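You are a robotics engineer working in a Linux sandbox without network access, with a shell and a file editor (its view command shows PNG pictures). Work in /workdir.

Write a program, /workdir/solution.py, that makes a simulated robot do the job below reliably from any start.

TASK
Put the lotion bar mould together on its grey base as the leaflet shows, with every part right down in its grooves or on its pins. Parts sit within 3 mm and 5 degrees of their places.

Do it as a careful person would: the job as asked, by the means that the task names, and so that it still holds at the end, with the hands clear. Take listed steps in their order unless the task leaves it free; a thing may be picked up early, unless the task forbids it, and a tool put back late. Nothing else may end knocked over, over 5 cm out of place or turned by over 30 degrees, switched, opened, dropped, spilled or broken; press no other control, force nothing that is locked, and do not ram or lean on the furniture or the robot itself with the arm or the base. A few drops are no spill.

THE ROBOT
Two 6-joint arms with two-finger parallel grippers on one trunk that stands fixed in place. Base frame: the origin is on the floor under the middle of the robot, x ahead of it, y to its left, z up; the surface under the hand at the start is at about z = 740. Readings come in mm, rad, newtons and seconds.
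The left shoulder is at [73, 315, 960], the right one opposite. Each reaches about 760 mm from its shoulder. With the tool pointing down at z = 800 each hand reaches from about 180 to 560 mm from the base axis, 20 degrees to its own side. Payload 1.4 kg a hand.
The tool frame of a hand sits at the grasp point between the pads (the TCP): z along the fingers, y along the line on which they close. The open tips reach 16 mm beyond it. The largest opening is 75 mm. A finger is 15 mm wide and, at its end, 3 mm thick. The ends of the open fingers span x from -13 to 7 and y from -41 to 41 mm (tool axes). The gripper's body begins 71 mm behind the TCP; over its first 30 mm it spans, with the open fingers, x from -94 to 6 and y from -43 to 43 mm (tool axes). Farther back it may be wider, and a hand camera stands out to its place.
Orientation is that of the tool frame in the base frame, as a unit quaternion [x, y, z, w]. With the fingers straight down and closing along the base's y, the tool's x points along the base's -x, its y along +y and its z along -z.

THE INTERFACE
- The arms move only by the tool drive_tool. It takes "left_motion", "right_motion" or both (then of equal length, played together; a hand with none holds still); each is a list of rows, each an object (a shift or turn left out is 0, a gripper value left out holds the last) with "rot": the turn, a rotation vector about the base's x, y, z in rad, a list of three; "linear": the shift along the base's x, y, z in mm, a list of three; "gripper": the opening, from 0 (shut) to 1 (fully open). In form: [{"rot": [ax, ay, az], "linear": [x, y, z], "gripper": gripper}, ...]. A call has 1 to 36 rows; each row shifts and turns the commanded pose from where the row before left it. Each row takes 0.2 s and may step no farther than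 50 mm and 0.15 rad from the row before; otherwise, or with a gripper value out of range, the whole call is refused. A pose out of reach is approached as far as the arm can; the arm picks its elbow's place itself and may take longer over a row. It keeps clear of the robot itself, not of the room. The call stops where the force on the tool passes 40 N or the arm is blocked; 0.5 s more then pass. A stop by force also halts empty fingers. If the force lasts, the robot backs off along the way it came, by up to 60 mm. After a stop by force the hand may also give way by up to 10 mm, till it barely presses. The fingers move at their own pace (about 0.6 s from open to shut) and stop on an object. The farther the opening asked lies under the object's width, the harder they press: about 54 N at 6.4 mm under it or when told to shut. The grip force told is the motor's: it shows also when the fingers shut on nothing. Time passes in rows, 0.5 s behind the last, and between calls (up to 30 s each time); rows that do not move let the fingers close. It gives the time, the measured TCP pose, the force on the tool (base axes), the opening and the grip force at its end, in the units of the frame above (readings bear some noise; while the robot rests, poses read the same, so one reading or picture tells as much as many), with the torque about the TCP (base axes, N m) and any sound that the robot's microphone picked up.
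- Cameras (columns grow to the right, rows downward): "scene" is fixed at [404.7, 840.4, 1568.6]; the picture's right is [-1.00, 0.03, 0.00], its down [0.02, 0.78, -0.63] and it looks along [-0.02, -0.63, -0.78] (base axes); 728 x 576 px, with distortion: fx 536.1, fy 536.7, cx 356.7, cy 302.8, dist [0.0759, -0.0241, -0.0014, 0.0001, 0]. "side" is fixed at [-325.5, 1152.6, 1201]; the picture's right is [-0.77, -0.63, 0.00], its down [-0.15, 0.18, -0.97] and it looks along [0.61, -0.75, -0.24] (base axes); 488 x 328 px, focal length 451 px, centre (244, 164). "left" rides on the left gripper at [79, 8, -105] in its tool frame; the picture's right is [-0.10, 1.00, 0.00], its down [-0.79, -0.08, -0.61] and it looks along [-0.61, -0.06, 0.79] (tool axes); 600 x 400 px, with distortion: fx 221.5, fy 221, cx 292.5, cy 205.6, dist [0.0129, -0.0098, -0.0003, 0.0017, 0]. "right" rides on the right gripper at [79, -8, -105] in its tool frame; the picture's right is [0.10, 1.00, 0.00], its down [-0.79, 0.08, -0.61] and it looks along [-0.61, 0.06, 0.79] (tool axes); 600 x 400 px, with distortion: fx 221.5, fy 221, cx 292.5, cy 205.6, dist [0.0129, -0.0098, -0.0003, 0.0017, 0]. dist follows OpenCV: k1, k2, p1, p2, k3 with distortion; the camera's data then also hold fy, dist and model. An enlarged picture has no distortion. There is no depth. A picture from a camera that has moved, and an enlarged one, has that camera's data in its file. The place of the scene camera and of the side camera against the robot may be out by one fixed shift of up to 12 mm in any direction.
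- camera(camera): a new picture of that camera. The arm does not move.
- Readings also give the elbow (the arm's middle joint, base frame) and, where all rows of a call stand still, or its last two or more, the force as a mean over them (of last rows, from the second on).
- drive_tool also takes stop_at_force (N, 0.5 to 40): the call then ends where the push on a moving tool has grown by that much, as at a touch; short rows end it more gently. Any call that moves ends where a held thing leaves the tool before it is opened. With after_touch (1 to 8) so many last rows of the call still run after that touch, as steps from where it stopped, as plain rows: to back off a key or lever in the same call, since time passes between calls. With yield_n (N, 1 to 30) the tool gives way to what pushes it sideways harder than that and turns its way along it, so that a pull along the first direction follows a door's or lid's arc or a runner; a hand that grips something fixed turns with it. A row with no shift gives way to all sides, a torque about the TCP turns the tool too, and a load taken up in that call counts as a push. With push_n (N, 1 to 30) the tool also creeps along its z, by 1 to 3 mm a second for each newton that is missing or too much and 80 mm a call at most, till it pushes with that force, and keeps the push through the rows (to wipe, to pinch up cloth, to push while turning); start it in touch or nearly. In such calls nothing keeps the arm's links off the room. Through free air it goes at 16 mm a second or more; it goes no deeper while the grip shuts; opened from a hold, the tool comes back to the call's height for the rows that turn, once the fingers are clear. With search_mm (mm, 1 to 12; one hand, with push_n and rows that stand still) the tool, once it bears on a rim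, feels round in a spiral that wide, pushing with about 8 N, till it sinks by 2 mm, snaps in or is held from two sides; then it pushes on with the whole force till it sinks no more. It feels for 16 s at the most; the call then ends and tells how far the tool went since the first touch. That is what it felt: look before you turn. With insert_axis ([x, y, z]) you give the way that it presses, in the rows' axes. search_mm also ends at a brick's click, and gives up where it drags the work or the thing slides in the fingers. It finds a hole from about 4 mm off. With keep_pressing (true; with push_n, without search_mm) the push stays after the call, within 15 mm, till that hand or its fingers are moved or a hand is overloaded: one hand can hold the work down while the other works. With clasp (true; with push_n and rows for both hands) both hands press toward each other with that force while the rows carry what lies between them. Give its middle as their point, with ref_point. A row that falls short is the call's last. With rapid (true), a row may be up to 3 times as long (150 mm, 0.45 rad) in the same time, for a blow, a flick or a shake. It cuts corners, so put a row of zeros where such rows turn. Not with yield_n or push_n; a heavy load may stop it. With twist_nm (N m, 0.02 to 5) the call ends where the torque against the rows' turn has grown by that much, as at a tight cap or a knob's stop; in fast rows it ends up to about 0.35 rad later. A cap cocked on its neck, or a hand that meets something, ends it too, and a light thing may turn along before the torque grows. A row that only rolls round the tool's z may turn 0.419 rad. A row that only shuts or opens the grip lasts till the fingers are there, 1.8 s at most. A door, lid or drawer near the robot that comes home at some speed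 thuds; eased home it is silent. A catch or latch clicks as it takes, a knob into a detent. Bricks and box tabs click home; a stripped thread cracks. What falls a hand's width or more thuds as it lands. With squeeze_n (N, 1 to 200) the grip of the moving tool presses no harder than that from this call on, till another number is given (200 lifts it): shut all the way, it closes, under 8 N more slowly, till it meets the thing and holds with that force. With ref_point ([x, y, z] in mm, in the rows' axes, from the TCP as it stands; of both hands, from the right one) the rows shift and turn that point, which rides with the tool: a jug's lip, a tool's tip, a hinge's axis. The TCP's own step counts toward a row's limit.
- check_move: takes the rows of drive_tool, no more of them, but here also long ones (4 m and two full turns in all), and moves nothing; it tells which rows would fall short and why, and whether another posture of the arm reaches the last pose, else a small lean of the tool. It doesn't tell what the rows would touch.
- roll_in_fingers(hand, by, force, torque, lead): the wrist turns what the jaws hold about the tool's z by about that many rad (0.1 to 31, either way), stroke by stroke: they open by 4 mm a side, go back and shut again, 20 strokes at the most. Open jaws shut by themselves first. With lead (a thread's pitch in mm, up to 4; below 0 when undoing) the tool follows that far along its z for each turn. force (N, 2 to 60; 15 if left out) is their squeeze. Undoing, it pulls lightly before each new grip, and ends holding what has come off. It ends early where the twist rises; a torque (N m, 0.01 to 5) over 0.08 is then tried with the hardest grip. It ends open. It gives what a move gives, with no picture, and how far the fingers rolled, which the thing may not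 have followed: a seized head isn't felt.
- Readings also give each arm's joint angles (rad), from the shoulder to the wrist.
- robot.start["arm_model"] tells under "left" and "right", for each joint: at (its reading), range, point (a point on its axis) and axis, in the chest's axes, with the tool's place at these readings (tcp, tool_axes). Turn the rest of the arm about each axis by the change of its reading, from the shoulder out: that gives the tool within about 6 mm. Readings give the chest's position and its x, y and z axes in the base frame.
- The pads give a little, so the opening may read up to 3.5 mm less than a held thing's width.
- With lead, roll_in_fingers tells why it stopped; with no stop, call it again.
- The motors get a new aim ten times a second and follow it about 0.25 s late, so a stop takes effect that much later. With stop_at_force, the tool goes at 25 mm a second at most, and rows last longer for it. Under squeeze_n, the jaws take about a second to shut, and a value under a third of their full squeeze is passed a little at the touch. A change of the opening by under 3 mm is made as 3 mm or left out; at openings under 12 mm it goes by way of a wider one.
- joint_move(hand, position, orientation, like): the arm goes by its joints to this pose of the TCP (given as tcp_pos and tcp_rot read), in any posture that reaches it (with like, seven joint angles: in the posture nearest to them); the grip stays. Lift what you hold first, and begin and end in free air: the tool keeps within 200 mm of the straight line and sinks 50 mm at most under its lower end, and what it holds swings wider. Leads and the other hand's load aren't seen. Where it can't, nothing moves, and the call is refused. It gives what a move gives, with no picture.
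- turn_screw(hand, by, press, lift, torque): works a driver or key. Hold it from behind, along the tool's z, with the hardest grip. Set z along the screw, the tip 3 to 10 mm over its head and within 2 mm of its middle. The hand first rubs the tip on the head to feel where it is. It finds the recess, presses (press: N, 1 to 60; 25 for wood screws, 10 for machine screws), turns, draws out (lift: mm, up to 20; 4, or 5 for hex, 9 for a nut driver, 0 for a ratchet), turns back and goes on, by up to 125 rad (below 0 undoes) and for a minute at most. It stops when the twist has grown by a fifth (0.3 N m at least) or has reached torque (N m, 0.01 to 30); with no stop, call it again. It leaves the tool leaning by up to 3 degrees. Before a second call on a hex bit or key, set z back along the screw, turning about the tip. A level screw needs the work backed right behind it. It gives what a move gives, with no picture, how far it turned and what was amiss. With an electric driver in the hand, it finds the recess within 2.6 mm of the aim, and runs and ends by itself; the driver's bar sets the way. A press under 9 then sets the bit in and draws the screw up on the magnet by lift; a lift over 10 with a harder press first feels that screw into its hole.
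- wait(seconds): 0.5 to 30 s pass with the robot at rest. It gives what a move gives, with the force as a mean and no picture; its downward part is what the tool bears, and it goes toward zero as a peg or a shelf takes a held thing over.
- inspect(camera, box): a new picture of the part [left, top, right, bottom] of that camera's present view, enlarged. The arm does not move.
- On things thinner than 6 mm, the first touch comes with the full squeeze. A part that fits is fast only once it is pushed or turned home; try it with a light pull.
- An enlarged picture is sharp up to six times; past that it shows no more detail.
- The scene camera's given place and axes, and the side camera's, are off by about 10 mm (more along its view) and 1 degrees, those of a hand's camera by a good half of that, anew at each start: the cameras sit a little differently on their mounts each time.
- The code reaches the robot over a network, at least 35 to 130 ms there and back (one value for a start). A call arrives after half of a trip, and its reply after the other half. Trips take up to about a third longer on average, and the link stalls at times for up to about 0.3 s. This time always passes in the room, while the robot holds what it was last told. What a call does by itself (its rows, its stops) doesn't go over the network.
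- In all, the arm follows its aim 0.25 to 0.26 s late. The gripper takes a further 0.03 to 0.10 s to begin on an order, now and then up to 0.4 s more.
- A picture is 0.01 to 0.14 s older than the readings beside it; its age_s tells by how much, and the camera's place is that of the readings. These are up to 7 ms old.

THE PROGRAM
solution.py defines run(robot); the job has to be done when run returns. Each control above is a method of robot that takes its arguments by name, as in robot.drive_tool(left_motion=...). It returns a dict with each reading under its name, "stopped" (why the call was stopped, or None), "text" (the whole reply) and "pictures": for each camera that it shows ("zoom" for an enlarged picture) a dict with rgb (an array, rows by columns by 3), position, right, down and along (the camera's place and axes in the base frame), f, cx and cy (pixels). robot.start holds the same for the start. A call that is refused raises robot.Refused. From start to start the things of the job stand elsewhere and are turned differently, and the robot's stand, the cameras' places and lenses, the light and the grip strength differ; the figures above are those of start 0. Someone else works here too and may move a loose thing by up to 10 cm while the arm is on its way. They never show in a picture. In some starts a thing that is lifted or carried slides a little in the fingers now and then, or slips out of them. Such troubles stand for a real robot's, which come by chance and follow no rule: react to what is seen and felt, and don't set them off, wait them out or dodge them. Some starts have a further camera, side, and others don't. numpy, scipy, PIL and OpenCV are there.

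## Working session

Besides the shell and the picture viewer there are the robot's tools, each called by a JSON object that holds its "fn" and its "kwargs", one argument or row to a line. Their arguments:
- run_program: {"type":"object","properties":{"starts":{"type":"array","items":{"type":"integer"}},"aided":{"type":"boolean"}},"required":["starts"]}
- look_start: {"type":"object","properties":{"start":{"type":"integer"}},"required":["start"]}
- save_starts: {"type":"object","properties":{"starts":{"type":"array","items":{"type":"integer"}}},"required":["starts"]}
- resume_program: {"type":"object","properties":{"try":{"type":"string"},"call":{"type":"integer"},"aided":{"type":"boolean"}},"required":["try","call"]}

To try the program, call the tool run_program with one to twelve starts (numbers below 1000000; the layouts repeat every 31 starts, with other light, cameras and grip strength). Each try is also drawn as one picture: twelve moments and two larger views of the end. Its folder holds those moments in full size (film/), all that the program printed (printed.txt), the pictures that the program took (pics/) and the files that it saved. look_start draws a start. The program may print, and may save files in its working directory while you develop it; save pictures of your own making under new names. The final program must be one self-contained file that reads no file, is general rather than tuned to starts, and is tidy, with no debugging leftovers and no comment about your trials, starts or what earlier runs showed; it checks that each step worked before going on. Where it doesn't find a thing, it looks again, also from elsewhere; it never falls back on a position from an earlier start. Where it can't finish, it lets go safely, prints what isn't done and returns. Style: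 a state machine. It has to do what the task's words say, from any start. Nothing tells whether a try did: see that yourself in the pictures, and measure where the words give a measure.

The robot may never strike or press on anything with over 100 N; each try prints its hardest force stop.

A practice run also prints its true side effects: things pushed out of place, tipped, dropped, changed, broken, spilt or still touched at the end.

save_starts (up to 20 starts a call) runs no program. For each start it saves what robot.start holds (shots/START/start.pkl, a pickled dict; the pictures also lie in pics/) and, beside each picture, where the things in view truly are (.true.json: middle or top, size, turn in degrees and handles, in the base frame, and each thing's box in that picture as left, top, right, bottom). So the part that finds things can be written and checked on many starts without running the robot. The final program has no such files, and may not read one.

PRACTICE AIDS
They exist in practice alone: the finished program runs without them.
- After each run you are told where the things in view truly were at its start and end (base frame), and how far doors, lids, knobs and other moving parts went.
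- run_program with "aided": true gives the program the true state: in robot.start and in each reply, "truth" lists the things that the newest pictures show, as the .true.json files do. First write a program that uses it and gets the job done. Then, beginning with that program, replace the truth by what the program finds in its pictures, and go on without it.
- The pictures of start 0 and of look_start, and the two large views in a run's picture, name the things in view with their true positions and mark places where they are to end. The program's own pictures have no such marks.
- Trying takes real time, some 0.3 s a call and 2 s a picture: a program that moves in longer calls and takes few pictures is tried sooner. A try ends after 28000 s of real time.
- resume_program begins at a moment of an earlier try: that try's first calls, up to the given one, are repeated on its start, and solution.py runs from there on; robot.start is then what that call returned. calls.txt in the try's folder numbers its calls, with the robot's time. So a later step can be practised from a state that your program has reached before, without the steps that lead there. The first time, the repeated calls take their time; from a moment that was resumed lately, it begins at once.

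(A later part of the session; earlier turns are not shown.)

```bash
cd /workdir; ls; wc -l src/*.py; cat src/a_geometry.py src/b_kin.py
```

```text
dev
pics
runs
shots
solution.py
src
start0
summ.py
  229 src/a_geometry.py
   62 src/b_kin.py
  173 src/c_vision.py
  213 src/d_filter.py
  129 src/e_arm.py
  192 src/f_scene.py
  119 src/g_plan.py
 1117 total
"""Puts the lotion bar mould together: posts, walls, teal dividers, pink dividers, lock bars.

The hand cameras do all the sensing. Edge models of the kit are fitted to their pictures,
and one Kalman filter holds the poses of all parts along with the errors of both arms.
A state machine (class Assembly, at the end) plans, picks, fits and checks part after part.
Lengths are in mm; angles are in rad, or in degrees where a name or a docstring says so.
"""
import itertools
from collections import namedtuple

import cv2
import numpy as np
from scipy.spatial import cKDTree

DEG = np.pi / 180


class Trouble(Exception):
    """A step did not work; the state machine decides what to do about it."""


# ------------------------------------------------------------------ rigid motions (4 x 4)

def pose(position=(0, 0, 0), turn=(0, 0, 0)):
    result = np.eye(4)
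    result[:3, :3] = cv2.Rodrigues(np.array(turn, float))[0]
    result[:3, 3] = position
    return result


def shift(x=0.0, y=0.0, z=0.0):
    return pose((x, y, z))


def turned(x=0.0, y=0.0, z=0.0):
    """A turn by a rotation vector given in degrees."""
    return pose(turn=(x * DEG, y * DEG, z * DEG))


def inverse(motion):
    result = np.eye(4)
    result[:3, :3] = motion[:3, :3].T
    result[:3, 3] = -motion[:3, 3] @ motion[:3, :3]
    return result


def apply(motion, points):
    return np.asarray(points, float) @ motion[:3, :3].T + motion[:3, 3]


def turn_of(motion):
    return cv2.Rodrigues(np.ascontiguousarray(motion[:3, :3]))[0].ravel()


def angle_of(motion):
    return np.linalg.norm(turn_of(motion))


def heading_of(motion):
    """The direction of the x axis seen from above, in degrees."""
    return np.arctan2(motion[1, 0], motion[0, 0]) / DEG


def blend(first, second, share):
    step = inverse(first) @ second
    return first @ pose(step[:3, 3] * share, turn_of(step) * share)


def skew(v):
    return np.array([[0, -v[2], v[1]], [v[2], 0, -v[0]], [-v[1], v[0], 0]])


def adjoint(motion):
    """Carries a twist (shift, turn) from a frame's own axes into those of its surroundings."""
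    result = np.zeros((6, 6))
    result[:3, :3] = result[3:, 3:] = motion[:3, :3]
    result[:3, 3:] = skew(motion[:3, 3]) @ motion[:3, :3]
    return result


def angle_about(axis, first, second):
    return np.arctan2(axis @ skew(first) @ second, first @ second - (first @ axis) * (second @ axis))


def spread(mm, degrees):
    """Standard deviations of a twist; each argument is one number or three."""
    return np.r_[np.broadcast_to(mm, 3), np.broadcast_to(degrees, 3) * DEG]


# ------------------------------------------------------------------ the kit
# A part's frame lies in the middle of its underside, with x along it and z up.

BOARD_HEIGHT = 9.0
BASE_HALF, BASE_TOP = 102.0, 20.0
SOCKET_AT, SOCKET_HALF, SOCKET_FLOOR = 87.0, 8.5, 8.0
POST_HALF, POST_TOP, PIN_TOP = 7.9, 54.0, 67.0
WALL_HALF, WALL_HEIGHT, GROOVE_AT = 8.0, 42.0, 27.0
RIM = BASE_TOP + WALL_HEIGHT


def box(x, y, z):
    """Lower and upper corner from three ranges; a single number r stands for (-r, r)."""
    return np.array([sorted(r) if np.ndim(r) else (-r, r) for r in (x, y, z)], float).T


def prism_edges(outline, low, high):
    edges = []
    for a, b in zip(outline, np.roll(outline, -1, 0)):
        edges += [[(*a, high), (*b, high)], [(*a, low), (*a, high)], [(*a, low), (*b, low)]]
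    return edges


def box_edges(corners):
    (x0, y0, z0), (x1, y1, z1) = corners
    return prism_edges([(x0, y0), (x1, y0), (x1, y1), (x0, y1)], z0, z1)


def ring_edges(x, radius, z):
    points = [(x + radius * np.cos(a), radius * np.sin(a), z) for a in np.linspace(0, 2 * np.pi, 13)]
    return [[a, b] for a, b in zip(points, points[1:])]


def mirrored(quarter):
    """A whole outline from its part in the first quadrant."""
    quarter = np.array(quarter, float)
    return np.r_[quarter, (quarter * (-1, 1))[::-1], -quarter, (quarter * (1, -1))[::-1]]


class Shape:
    """Edges to look for in pictures, and boxes that fill the solid."""

    def __init__(self, name, edges, boxes, headings=(0, 180)):
        self.name = name
        self.edges = np.array(edges, float).reshape(-1, 2, 3)
        self.boxes = np.array(boxes, float).reshape(-1, 2, 3)
        self.symmetries = [turned(z=heading) for heading in headings]
        points = np.r_[self.edges, self.boxes].reshape(-1, 3)
        self.low, self.high = points.min(0), points.max(0)
        self.middle = (self.low + self.high) / 2
        self.corners = np.array(list(itertools.product(*zip(self.low, self.high))))


SIGNS = list(itertools.product((-1, 1), repeat=2))
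QUARTER_TURNS = (0, 90, 180, 270)


def base_shape():
    inner, outer = SOCKET_AT - SOCKET_HALF, SOCKET_AT + SOCKET_HALF
    height = (0, BASE_TOP)
    edges = box_edges(box(BASE_HALF, BASE_HALF, height))
    for sx, sy in SIGNS:
        edges += box_edges(box((sx * inner, sx * outer), (sy * inner, sy * outer), (SOCKET_FLOOR, BASE_TOP)))
    boxes = [box(BASE_HALF, BASE_HALF, (0, SOCKET_FLOOR)), box(inner, BASE_HALF, height),
             box(BASE_HALF, inner, height)]
    for s in (-1, 1):
        lip = (s * outer, s * BASE_HALF)
        boxes += [box(lip, BASE_HALF, height), box(BASE_HALF, lip, height)]
    return Shape("base", edges, boxes, QUARTER_TURNS)


def post_shape():
    half, core, height = POST_HALF, 3.0, (0, POST_TOP)
    corner = [(core, core, 0), (half, core, 0), (half, half, 0), (core, half, 0), (core, core, 0)]
    outline = [point[:2] for quarter in QUARTER_TURNS for point in apply(turned(z=quarter), corner)]
    edges = prism_edges(outline, *height) + ring_edges(0, 1.7, PIN_TOP) + ring_edges(0, 3.0, PIN_TOP - 1.3)
    boxes = [box(core, core, height), box(2.2, 2.2, (0, PIN_TOP - 1.3))]
    boxes += [box((sx * core, sx * half), (sy * core, sy * half), height) for sx, sy in SIGNS]
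    return Shape("corner post", edges, boxes, QUARTER_TURNS)


def wall_shape():
    tip, end, tongue, web, height = 82.4, 78.6, 2.35, 4.5, (0, WALL_HEIGHT)
    near, far = GROOVE_AT - 2.55, GROOVE_AT + 2.55
    outline = mirrored([(tip, tongue), (end, tongue), (end, WALL_HALF), (far, WALL_HALF), (far, web),
                        (near, web), (near, WALL_HALF)])
    boxes = [box(tip, tongue, height), box(end, web, height), box(near, WALL_HALF, height),
             box((far, end), WALL_HALF, height), box((-far, -end), WALL_HALF, height)]
    return Shape("wall", prism_edges(outline, *height), boxes)


def divider_shape(name, slots_up):
    end, half, near, far = 82.0, 1.95, GROOVE_AT - 2.7, GROOVE_AT + 2.7
    back, slot, lip = (0, 20.6, WALL_HEIGHT) if slots_up else (WALL_HEIGHT, 21.4, 0)
    side = [(end, back), (end, lip), (far, lip), (far, slot), (near, slot), (near, lip)]
    outline = side + [(-x, z) for x, z in side[::-1]]
    edges = np.array(prism_edges(outline, -half, half))[:, :, [0, 2, 1]]
    boxes = [box(end, half, (back, slot))]
    boxes += [box(x, half, (back, lip)) for x in (near, (far, end), (-far, -end))]
    return Shape(name, edges, boxes)


def bar_shape():
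    solid = box(98, 9, (0, 10))
    edges = box_edges(solid) + ring_edges(SOCKET_AT, 4.6, 10) + ring_edges(-SOCKET_AT, 4.6, 10)
    return Shape("lock bar", edges, [solid])


BASE, POST, WALL, BAR = base_shape(), post_shape(), wall_shape(), bar_shape()
TEAL, PINK = divider_shape("teal divider", True), divider_shape("pink divider", False)

# Where the board's holders take the parts; the board's frame lies under the base's middle.
STOWED = ([(POST, shift(x, y)) for y in (344, 392) for x in (-28, 28)]
          + [(WALL, shift(y=147 + 49 * i)) for i in range(4)]
          + [(shape, shift(y=-147 - 48 * i)) for i, shape in enumerate((TEAL, PINK, TEAL, PINK))]
          + [(BAR, shift(0, y, 8)) for y in (-341, -391)])


def board_shape():
    solids = [box((-160, 130), 420, (-BOARD_HEIGHT, 0)), box(44, (328, 408), (0, 6))]
    for shape, place in STOWED:
        y = place[1, 3]
        if shape in (TEAL, PINK):
            solids += [box((sx * 49, sx * 69), (y + sy * 2.4, y + sy * 10), (0, 11.5)) for sx, sy in SIGNS]
        elif shape is BAR:
            solids += [box((s * 55.2, s * 64.8), (y - 12.9, y + 12.9), (0, 8)) for s in (-1, 1)]
    return Shape("board", [edge for solid in solids for edge in box_edges(solid)], solids, (0,))


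BOARD = board_shape()

# The leaflet's steps: the shape of the part, and its seats in the base's frame.
ACROSS = turned(z=90)
STEPS = [
    (POST, [shift(sx * SOCKET_AT, sy * SOCKET_AT, SOCKET_FLOOR) for sx, sy in SIGNS]),
    (WALL, [turned(z=side) @ shift(0, SOCKET_AT, BASE_TOP) for side in QUARTER_TURNS]),
    (TEAL, [shift(s * GROOVE_AT, 0, BASE_TOP) @ ACROSS for s in (1, -1)]),
    (PINK, [shift(0, s * GROOVE_AT, BASE_TOP) for s in (1, -1)]),
    (BAR, [shift(s * SOCKET_AT, 0, RIM) @ ACROSS for s in (1, -1)]),
]


# ------------------------------------------------------------------ arm kinematics

class Kinematics:
    """One arm: a yaw joint, three parallel pitch joints, and a wrist of two crossing axes."""

    JOINTS = [0, 1, 3, 4, 5, 6]

    def __init__(self, model, chest):
        self.home = np.array(model["at"])[self.JOINTS]
        self.limits = np.array(model["range"])[self.JOINTS]
        self.points = apply(chest, model["point"])[self.JOINTS]
        axes = (np.array(model["axis"]) @ chest[:3, :3].T)[self.JOINTS]
        self.axes = axes / np.linalg.norm(axes, axis=1)[:, None]
        self.tool = chest @ pose(model["tcp"], turn_of(np.array(model["tool_axes"]).T))
        self.wrist = self.points[4] + self.axes[4] * ((self.points[5] - self.points[4]) @ self.axes[4])
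        self.upper, self.fore = self.points[2] - self.points[1], self.points[3] - self.points[2]
        self.straight = self.home[2] - angle_about(self.axes[2], self.upper, self.fore)

    def _joint(self, index, change):
        motion = pose(turn=self.axes[index] * change)
        motion[:3, 3] = self.points[index] - motion[:3, :3] @ self.points[index]
        return motion

    def forward(self, joints):
        """The tool's pose, and its twist for a unit turn of each joint."""
        motion, screws = np.eye(4), np.zeros((6, 6))
        for index, change in enumerate(joints - self.home):
            axis = motion[:3, :3] @ self.axes[index]
            screws[:, index] = np.r_[skew(apply(motion, self.points[index])) @ axis, axis]
            motion = motion @ self._joint(index, change)
        return motion @ self.tool, screws

    def solve(self, tool):
        """Joint angles for a pose of the tool, elbow up; None if the arm is too short."""
        motion = tool @ inverse(self.tool)
        foot, pitch_axis = self.points[0], self.axes[1]
        yaw = angle_about(self.axes[0], self.wrist - foot, apply(motion, self.wrist) - foot)
        motion = self._joint(0, -yaw) @ motion
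        pointing = motion[:3, :3] @ self.axes[5]
        pitch = angle_about(pitch_axis, self.axes[5], pointing)
        pitched = pose(turn=pitch_axis * pitch)[:3, :3]
        rest = pitched.T @ motion[:3, :3]
        swing = angle_about(self.axes[4], self.axes[5], rest @ self.axes[5])
        roll = angle_about(self.axes[5], rest.T @ self.axes[4], self.axes[4])
        span = apply(motion, self.wrist) + pitched @ (self.points[3] - self.wrist) - self.points[1]
        upper, fore = np.linalg.norm(self.upper), np.linalg.norm(self.fore)
        cosine = (span @ span - upper ** 2 - fore ** 2) / (2 * upper * fore)
        if abs(cosine) >= 1:
            return None
        elbow = self.straight + np.arccos(cosine) - self.home[2]
        bent = self.upper + pose(turn=pitch_axis * elbow)[:3, :3] @ self.fore
        shoulder = angle_about(pitch_axis, bent, span)
        return self.home + (yaw, shoulder, elbow, pitch - shoulder - elbow, swing, roll)

    def margin(self, joints):
        """Degrees left to the nearest joint limit, a straight elbow counting as one."""
        if joints is None:
            return -np.inf
        to_limits = np.minimum(joints - self.limits[:, 0], self.limits[:, 1] - joints)
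        return min(to_limits.min(), (joints[2] - self.straight - 15 * DEG) / 2) / DEG
```

```bash
cd /workdir; cat src/c_vision.py src/d_filter.py
```

```text
# ------------------------------------------------------------------ the gripper, in the tool's axes

FULL_OPENING, FINGERTIP, FINGER_FRONT = 75.0, 16.0, 6.1
# Sections through a finger: z, x of its slanted back, inner and outer face beyond half the opening.
FINGER = np.array([(15.5, -2.6, -0.4, 2.9), (8, -12.2, 0, 4.2), (0, -20.6, 0.4, 5.5), (-10.7, -29.6, 0.9, 7.3),
                   (-32, -47.6, 2, 16.1), (-50, -63, 2.9, 23.5), (-60, -94, 3, 25)])


def finger_sections(width, side):
    return np.array([[(x, side * (width / 2 + y), z) for x in (back, FINGER_FRONT) for y in (inner, outer)]
                     for z, back, inner, outer in FINGER])


def finger_outline(width):
    """The edges at which a hand's own camera sees its open fingers against the background."""
    edges = []
    for side in (-1, 1):
        sections = finger_sections(width, side)[:5]
        edges += [(a[k], b[k]) for a, b in zip(sections, sections[1:]) for k in (0, 3)]
        edges.append([(FINGER_FRONT, side * (width / 2 + y), FINGERTIP) for y in (0, 2.4)])
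    return Shape("fingers", edges, [])


def gripper_pieces(width):
    """Convex pieces, as corner points, that together cover the gripper."""
    half = max(52.0, width / 2 + 27)
    pieces = [np.array(list(itertools.product((-94, 8), (-half, half), (-54, -100))), float)]
    for side in (-1, 1):
        sections = finger_sections(width, side)
        pieces += [np.r_[a, b] for a, b in zip(sections, sections[1:])]
    return pieces


# ------------------------------------------------------------------ pictures

def to_pixels(points, focal, centre):
    return points[:, :2] / np.maximum(points[:, 2:], 1.0) * focal + centre


class View:
    """An undistorted picture of a hand camera; points are given in the camera's axes."""

    def __init__(self, picture):
        self.image = cv2.GaussianBlur(np.asarray(picture["rgb"], np.float32), (0, 0), 0.8)
        self.focal = picture["f"]
        self.centre = np.array([picture["cx"], picture["cy"]]) - 0.5
        self.size = np.array(self.image.shape[1::-1])
        self.covered = np.zeros(self.image.shape[:2], np.uint8)

    def project(self, points):
        return to_pixels(points, self.focal, self.centre)

    def cover(self, pieces):
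        for piece in pieces:
            corners = np.clip(np.round(self.project(piece)), -3e4, 3e4).astype(np.int32)
            cv2.fillConvexPoly(self.covered, cv2.convexHull(corners), 1)
        reach = 2 * int(1.5 + self.focal / 150) + 1
        self.covered = cv2.dilate(self.covered, np.ones((reach, reach), np.uint8))

    def shows(self, points):
        pixels = self.project(points)
        inside = (points[:, 2] > 15) & (pixels > 4).all(1) & (pixels < self.size - 5).all(1)
        columns, rows = pixels[inside].round().astype(int).T
        inside[inside] = self.covered[rows, columns] == 0
        return inside

    def colours(self, pixels):
        pixels = pixels.astype(np.float32)
        return cv2.remap(self.image, pixels[..., 0], pixels[..., 1], cv2.INTER_LINEAR,
                         borderMode=cv2.BORDER_REPLICATE)

    def contrast_across(self, pixels, normals, radius):
        """The colour gradient along each normal, at whole pixels from -radius to radius."""
        line = pixels[:, None] + np.arange(-radius - 1, radius + 2)[None, :, None] * normals[:, None]
        aside = 1.5 * normals[:, None, ::-1] * (1, -1)
        colours = sum(self.colours(line + k * aside) for k in (-1, 0, 1))
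        return np.linalg.norm(colours[:, 2:] - colours[:, :-2], axis=2) / 6


def nearest_peaks(contrast):
    """Offset from the middle and height of the peak in each row that is both near and clear."""
    radius = contrast.shape[1] // 2
    offsets = np.arange(1 - radius, radius)
    left, middle, right = contrast[:, :-2], contrast[:, 1:-1], contrast[:, 2:]
    merit = ((middle > left) & (middle >= right)) * np.minimum(middle, 10) * np.exp(-1.5 * (offsets / radius) ** 2)
    best = np.arange(len(contrast)), merit.argmax(1)
    a, b, c = left[best], middle[best], right[best]
    fraction = np.clip(0.5 * (a - c) / np.minimum(a - 2 * b + c, -1e-6), -0.5, 0.5)
    return offsets[best[1]] + fraction, np.where(merit[best] > 0, b, 0)


def crosses(origin, ends, boxes):
    """Whether the line from the origin to each end runs through one of the boxes."""
    rays = ends - origin
    scale = 1 / np.where(abs(rays) < 1e-9, 1e-9, rays)[:, None]
    first, second = (boxes[:, 0] + 0.06 - origin) * scale, (boxes[:, 1] - 0.06 - origin) * scale
    enter, leave = np.minimum(first, second).max(2), np.maximum(first, second).min(2)
    return ((leave > np.maximum(enter, 0)) & (enter < 1)).any(1)


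class Samples:
    """Points on those edges of some shapes that a view should show."""

    SPACING = 6.0

    def __init__(self, view, shapes, places):
        self.view = view
        owner = np.concatenate([np.full(len(shape.edges), k) for k, shape in enumerate(shapes)])
        edges = np.concatenate([shape.edges for shape in shapes])
        ends = np.concatenate([apply(place, shape.edges) for shape, place in zip(shapes, places)])
        length = np.linalg.norm(view.project(ends[:, 0]) - view.project(ends[:, 1]), axis=1)
        counts = np.where(length > 2.5, np.clip(np.round(length / self.SPACING), 1, 150), 0).astype(int)
        edge = np.repeat(np.arange(len(edges)), counts)
        share = ((np.arange(len(edge)) - (np.cumsum(counts) - counts)[edge] + 0.5) / counts[edge])[:, None]
        points = ends[edge, 0] * (1 - share) + ends[edge, 1] * share
        keep = np.flatnonzero(view.shows(points))
        for shape, place in zip(shapes, places):
            to_shape = inverse(place)
            eye, local = to_shape[:3, 3], apply(to_shape, points[keep])
            behind = crosses(eye, local, np.array([[shape.low, shape.high]]))
            behind[behind] = crosses(eye, local[behind], shape.boxes)
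            keep = keep[~behind]
        edge, share = edge[keep], share[keep]
        self.owner = owner[edge]
        self.points = edges[edge, 0] * (1 - share) + edges[edge, 1] * share
        self.tangents = edges[edge, 1] - edges[edge, 0]
        self.place(places)
        self.weights = np.where(self._crowded(), 0.1, 1.0)

    def place(self, places):
        """Project the points anew; rows say how far each moves for a twist in the camera's axes."""
        places = np.array(places)[self.owner]
        points = np.einsum("nij,nj->ni", places[:, :3, :3], self.points) + places[:, :3, 3]
        tangents = np.einsum("nij,nj->ni", places[:, :3, :3], self.tangents)
        self.pixels = self.view.project(points)
        along = self.view.project(points + 1e-4 * tangents) - self.pixels
        self.normals = along[:, ::-1] * (-1, 1) / (np.linalg.norm(along, axis=1)[:, None] + 1e-15)
        depth = np.maximum(points[:, 2:], 1.0)
        pull = np.c_[self.normals, -(self.normals * points[:, :2] / depth).sum(1)] * self.view.focal / depth
        self.rows = np.c_[pull, np.cross(points, pull)]

    def _crowded(self):
        """Points whose edge runs so close beside another that the picture merges the two."""
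        a, b = cKDTree(self.pixels).query_pairs(5.0, output_type="ndarray").T
        apart = abs(((self.pixels[a] - self.pixels[b]) * self.normals[a]).sum(1))
        close = (abs((self.normals[a] * self.normals[b]).sum(1)) > 0.9) & (apart > 0.5) & (apart < 3.5)
        return np.isin(np.arange(len(self.pixels)), np.r_[a[close], b[close]])

    def contrast(self, radius, chosen=slice(None)):
        pixels = self.pixels[chosen]
        if not len(pixels):
            return np.zeros((0, 2 * radius + 1), np.float32)
        return self.view.contrast_across(pixels, self.normals[chosen], radius)


def best_offset(contrast, rows, rng):
    """The draw z from a unit normal prior for which the shifts rows @ z land best on contrast."""
    radius = contrast.shape[1] // 2
    edginess = contrast / (contrast + 5)
    edginess -= edginess.mean(1, keepdims=True)
    starts = np.arange(len(rows)) * contrast.shape[1]
    mean, root = np.zeros(6), np.eye(6)
    for blur in (radius / 10, radius / 14, radius / 20, radius / 40, 0, 0):
        table = cv2.GaussianBlur(edginess, (0, 1), max(0.7, blur)).ravel()
        draws = mean + rng.standard_normal((300 + 40 * radius, 6)) @ root.T
        draws[0] = mean
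        cells = np.clip((draws @ rows.T).astype(np.float32) + radius + 0.5, 0, 2 * radius).astype(np.int32)
        merit = table[cells + starts].sum(1) * min(1.0, 150 / len(rows)) - 0.25 * (draws ** 2).sum(1)
        elite = draws[np.argsort(-merit)[:24]]
        mean, root = elite[:3].mean(0), np.linalg.cholesky(np.cov(elite.T) + 1e-6 * np.eye(6))
    return mean


# ------------------------------------------------------------------ what is known, and how well

class Belief:
    """The covariance of the errors of all frames; each frame owns some of its columns."""

    def __init__(self):
        self.frames = []
        self.covariance = np.zeros((0, 0))

    def enrol(self, frame, deviations):
        start = len(self.covariance)
        self.frames.append(frame)
        self.covariance = np.pad(self.covariance, (0, len(deviations)))
        columns = np.arange(start, len(self.covariance))
        self.loosen(columns, deviations)
        return columns

    def loosen(self, columns, deviations):
        self.covariance[columns, columns] += np.square(deviations)

    def reset(self, columns, deviations):
        self.covariance[columns, :] = self.covariance[:, columns] = 0
        self.loosen(columns, deviations)

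    def correct(self, step):
        for frame in self.frames:
            frame.correct(step[frame.columns])

    def after(self, information, covariance=None):
        covariance = self.covariance if covariance is None else covariance
        result = np.linalg.solve(np.eye(len(covariance)) + covariance @ information, covariance)
        return (result + result.T) / 2

    def observe(self, columns, errors, deviations):
        """Take in a direct measurement of some of the errors."""
        weights, pull = np.zeros((2, len(self.covariance)))
        weights[columns] = 1 / np.square(deviations)
        pull[columns] = weights[columns] * errors
        self.covariance = self.after(np.diag(weights))
        self.correct(self.covariance @ pull)

    def save(self):
        return self.covariance.copy(), [frame.local.copy() for frame in self.frames]

    def restore(self, saved):
        self.covariance = saved[0].copy()
        for frame, local in zip(self.frames, saved[1]):
            frame.local = local.copy()


class Frame:
    """An uncertain pose relative to a parent frame."""

    def __init__(self, belief, parent, local, deviations):
        self.belief, self.parent, self.local = belief, parent, local
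        self.columns = belief.enrol(self, deviations)

    def pose(self):
        return self.local if self.parent is None else self.parent.pose() @ self.local

    def jacobian(self):
        """The frame's twist in the world for a unit of each error."""
        result = np.zeros((6, len(self.belief.covariance))) if self.parent is None else self.parent.jacobian()
        result[:, self.columns] += adjoint(self.pose())
        return result

    def correct(self, step):
        self.local = self.local @ pose(step[:3], step[3:])

    def loosen(self, mm, degrees):
        self.belief.loosen(self.columns, spread(mm, degrees))

    def deviations(self):
        return np.sqrt(np.maximum(self.belief.covariance[self.columns, self.columns], 0))

    def put(self, parent, local, mm, degrees):
        self.parent, self.local = parent, local
        self.belief.reset(self.columns, spread(mm, degrees))

    def rebase(self, parent, relabel=np.eye(4)):
        """Hang the frame on another parent, and turn its axes, without losing what is known."""
        place = self.pose() @ relabel
        change = np.eye(len(self.belief.covariance))
        change[self.columns] = adjoint(inverse(place)) @ (self.jacobian() - parent.jacobian())
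        self.belief.covariance = change @ self.belief.covariance @ change.T
        self.parent, self.local = parent, inverse(parent.pose()) @ place


class Body(Frame):
    """A thing with a shape. After a look, shown counts its edge points in view,
    and match is the share of them that the pictures bear out."""

    def __init__(self, belief, shape, parent, local, deviations):
        super().__init__(belief, parent, local, deviations)
        self.shape = shape
        self.shown, self.match = 0, 0.0
        self.lost = False

    def confirmed(self):
        return self.shown >= 15 and self.match >= Fit.GOOD_MATCH

    def refuted(self):
        return self.shown >= 15 and self.match < Fit.GOOD_MATCH


class Fit:
    """Brings the belief into line with pictures that one camera took from one place."""

    GOOD_MATCH = 0.4
    PIXEL_NOISE = 0.6
    MODEL_NOISE = np.diag(spread(0.06, 0.04) ** 2)

    def __init__(self, belief, camera, views, bodies):
        self.belief, self.camera, self.views, self.bodies = belief, camera, views, bodies
        self.rng = np.random.default_rng(0)
        self.moved = np.zeros(len(belief.covariance))
        self.left_open = belief.covariance
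        self._sample()

    def run(self, anchors):
        """Align the anchors as one piece, then each other body, then polish all together."""
        others = [body for body in self.bodies if body not in anchors]
        for group in [anchors] + [[body] for body in others]:
            self._search(group)
        self._sample()
        for radius in (5, 4):
            self._polish(radius, self.bodies)
        self._grade()
        trusted = [body for body in self.bodies if body.match >= 0.8 * self.GOOD_MATCH]
        for radius in (3, 3):
            information = self._polish(radius, trusted)
        self._grade()
        self.belief.covariance = self.belief.after(information)

    def _places(self):
        to_camera = inverse(self.camera.pose())
        return [to_camera @ body.pose() for body in self.bodies]

    def _sample(self):
        shapes, places = [body.shape for body in self.bodies], self._places()
        self.samples = [Samples(view, shapes, places) for view in self.views]

    def _relative(self, body):
        """The body's twist against the camera, in the camera's axes, for a unit of each error."""
        return adjoint(inverse(self.camera.pose())) @ (body.jacobian() - self.camera.jacobian())

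    def _move(self, step):
        self.belief.correct(step)
        self.moved += step
        places = self._places()
        for samples in self.samples:
            samples.place(places)

    def _search(self, group):
        owners, narrowing = [self.bodies.index(body) for body in group], 1.0
        while True:
            chosen = [np.flatnonzero(np.isin(samples.owner, owners)) for samples in self.samples]
            count = sum(map(len, chosen))
            if count < 12:
                return
            chosen = [indices[::1 + count // 350] for indices in chosen]
            rows = np.concatenate([samples.rows[k] for samples, k in zip(self.samples, chosen)])
            relative = self._relative(group[0])
            root = np.linalg.cholesky(relative @ self.left_open @ relative.T + np.diag(spread(0.02, 0.01) ** 2))
            doubt = np.percentile(np.linalg.norm(rows @ root, axis=1), 80) * narrowing
            if doubt > 1:
                radius = int(min(60, 3 * doubt + 3))
                contrast = np.concatenate([s.contrast(radius, k) for s, k in zip(self.samples, chosen)])
                offset = narrowing * best_offset(contrast, narrowing * rows @ root, self.rng)
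                self._move(self.left_open @ relative.T @ np.linalg.solve(root.T, offset))
            if doubt < 7:
                break
            narrowing *= 0.4
            self._sample()
        self.left_open = self.belief.after(relative.T @ rows.T @ rows @ relative / 25, self.left_open)

    def _match(self, radius):
        """For all points: owner, row, weight, offset of the nearest edge, and how that stands out."""
        owner, rows, weights = (np.concatenate([getattr(samples, name) for samples in self.samples])
                                for name in ("owner", "rows", "weights"))
        contrast = np.concatenate([samples.contrast(8) for samples in self.samples])
        offsets, heights = nearest_peaks(contrast[:, 8 - radius:9 + radius])
        return owner, rows, weights, offsets, heights / np.minimum(1.5 + 2.5 * np.median(contrast, 1), 11)

    def _polish(self, radius, trusted):
        owner, rows, weights, offsets, clearness = self._match(radius)
        weights = weights * np.clip(clearness / 1.5, 0, 1) ** 2 / (1 + (4 * offsets / radius) ** 2) ** 2
        weights /= self.PIXEL_NOISE ** 2
        information, pull = np.zeros_like(self.belief.covariance), np.zeros_like(self.moved)
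        for index, (body, place) in enumerate(zip(self.bodies, self._places())):
            own = owner == index
            if body in trusted and own.sum() >= 8:
                local = rows[own] @ adjoint(place)
                weighted = local.T * weights[own]
                weighted = np.linalg.solve(np.eye(6) + weighted @ local @ self.MODEL_NOISE, weighted)
                relative = adjoint(inverse(place)) @ self._relative(body)
                information += relative.T @ (weighted @ local) @ relative
                pull += relative.T @ (weighted @ offsets[own])
        self._move(self.belief.after(information) @ (pull + information @ self.moved) - self.moved)
        return information

    def _grade(self):
        """Long edges also match a part that has slid along itself, so the others are judged apart."""
        owner, _, weights, offsets, clearness = self._match(3)
        borne_out = (abs(offsets) < 1.2) & (clearness > 1)
        crosswise = np.concatenate([samples.tangents[:, 0] for samples in self.samples]) == 0
        for index, body in enumerate(self.bodies):
            own = weights * (owner == index)
            across = np.sqrt(own) * crosswise
            body.shown = own.sum()
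            body.match = min((own @ borne_out) / max(own.sum(), 1e-9), (across @ borne_out + 2) / (across.sum() + 2) + 0.1)
```

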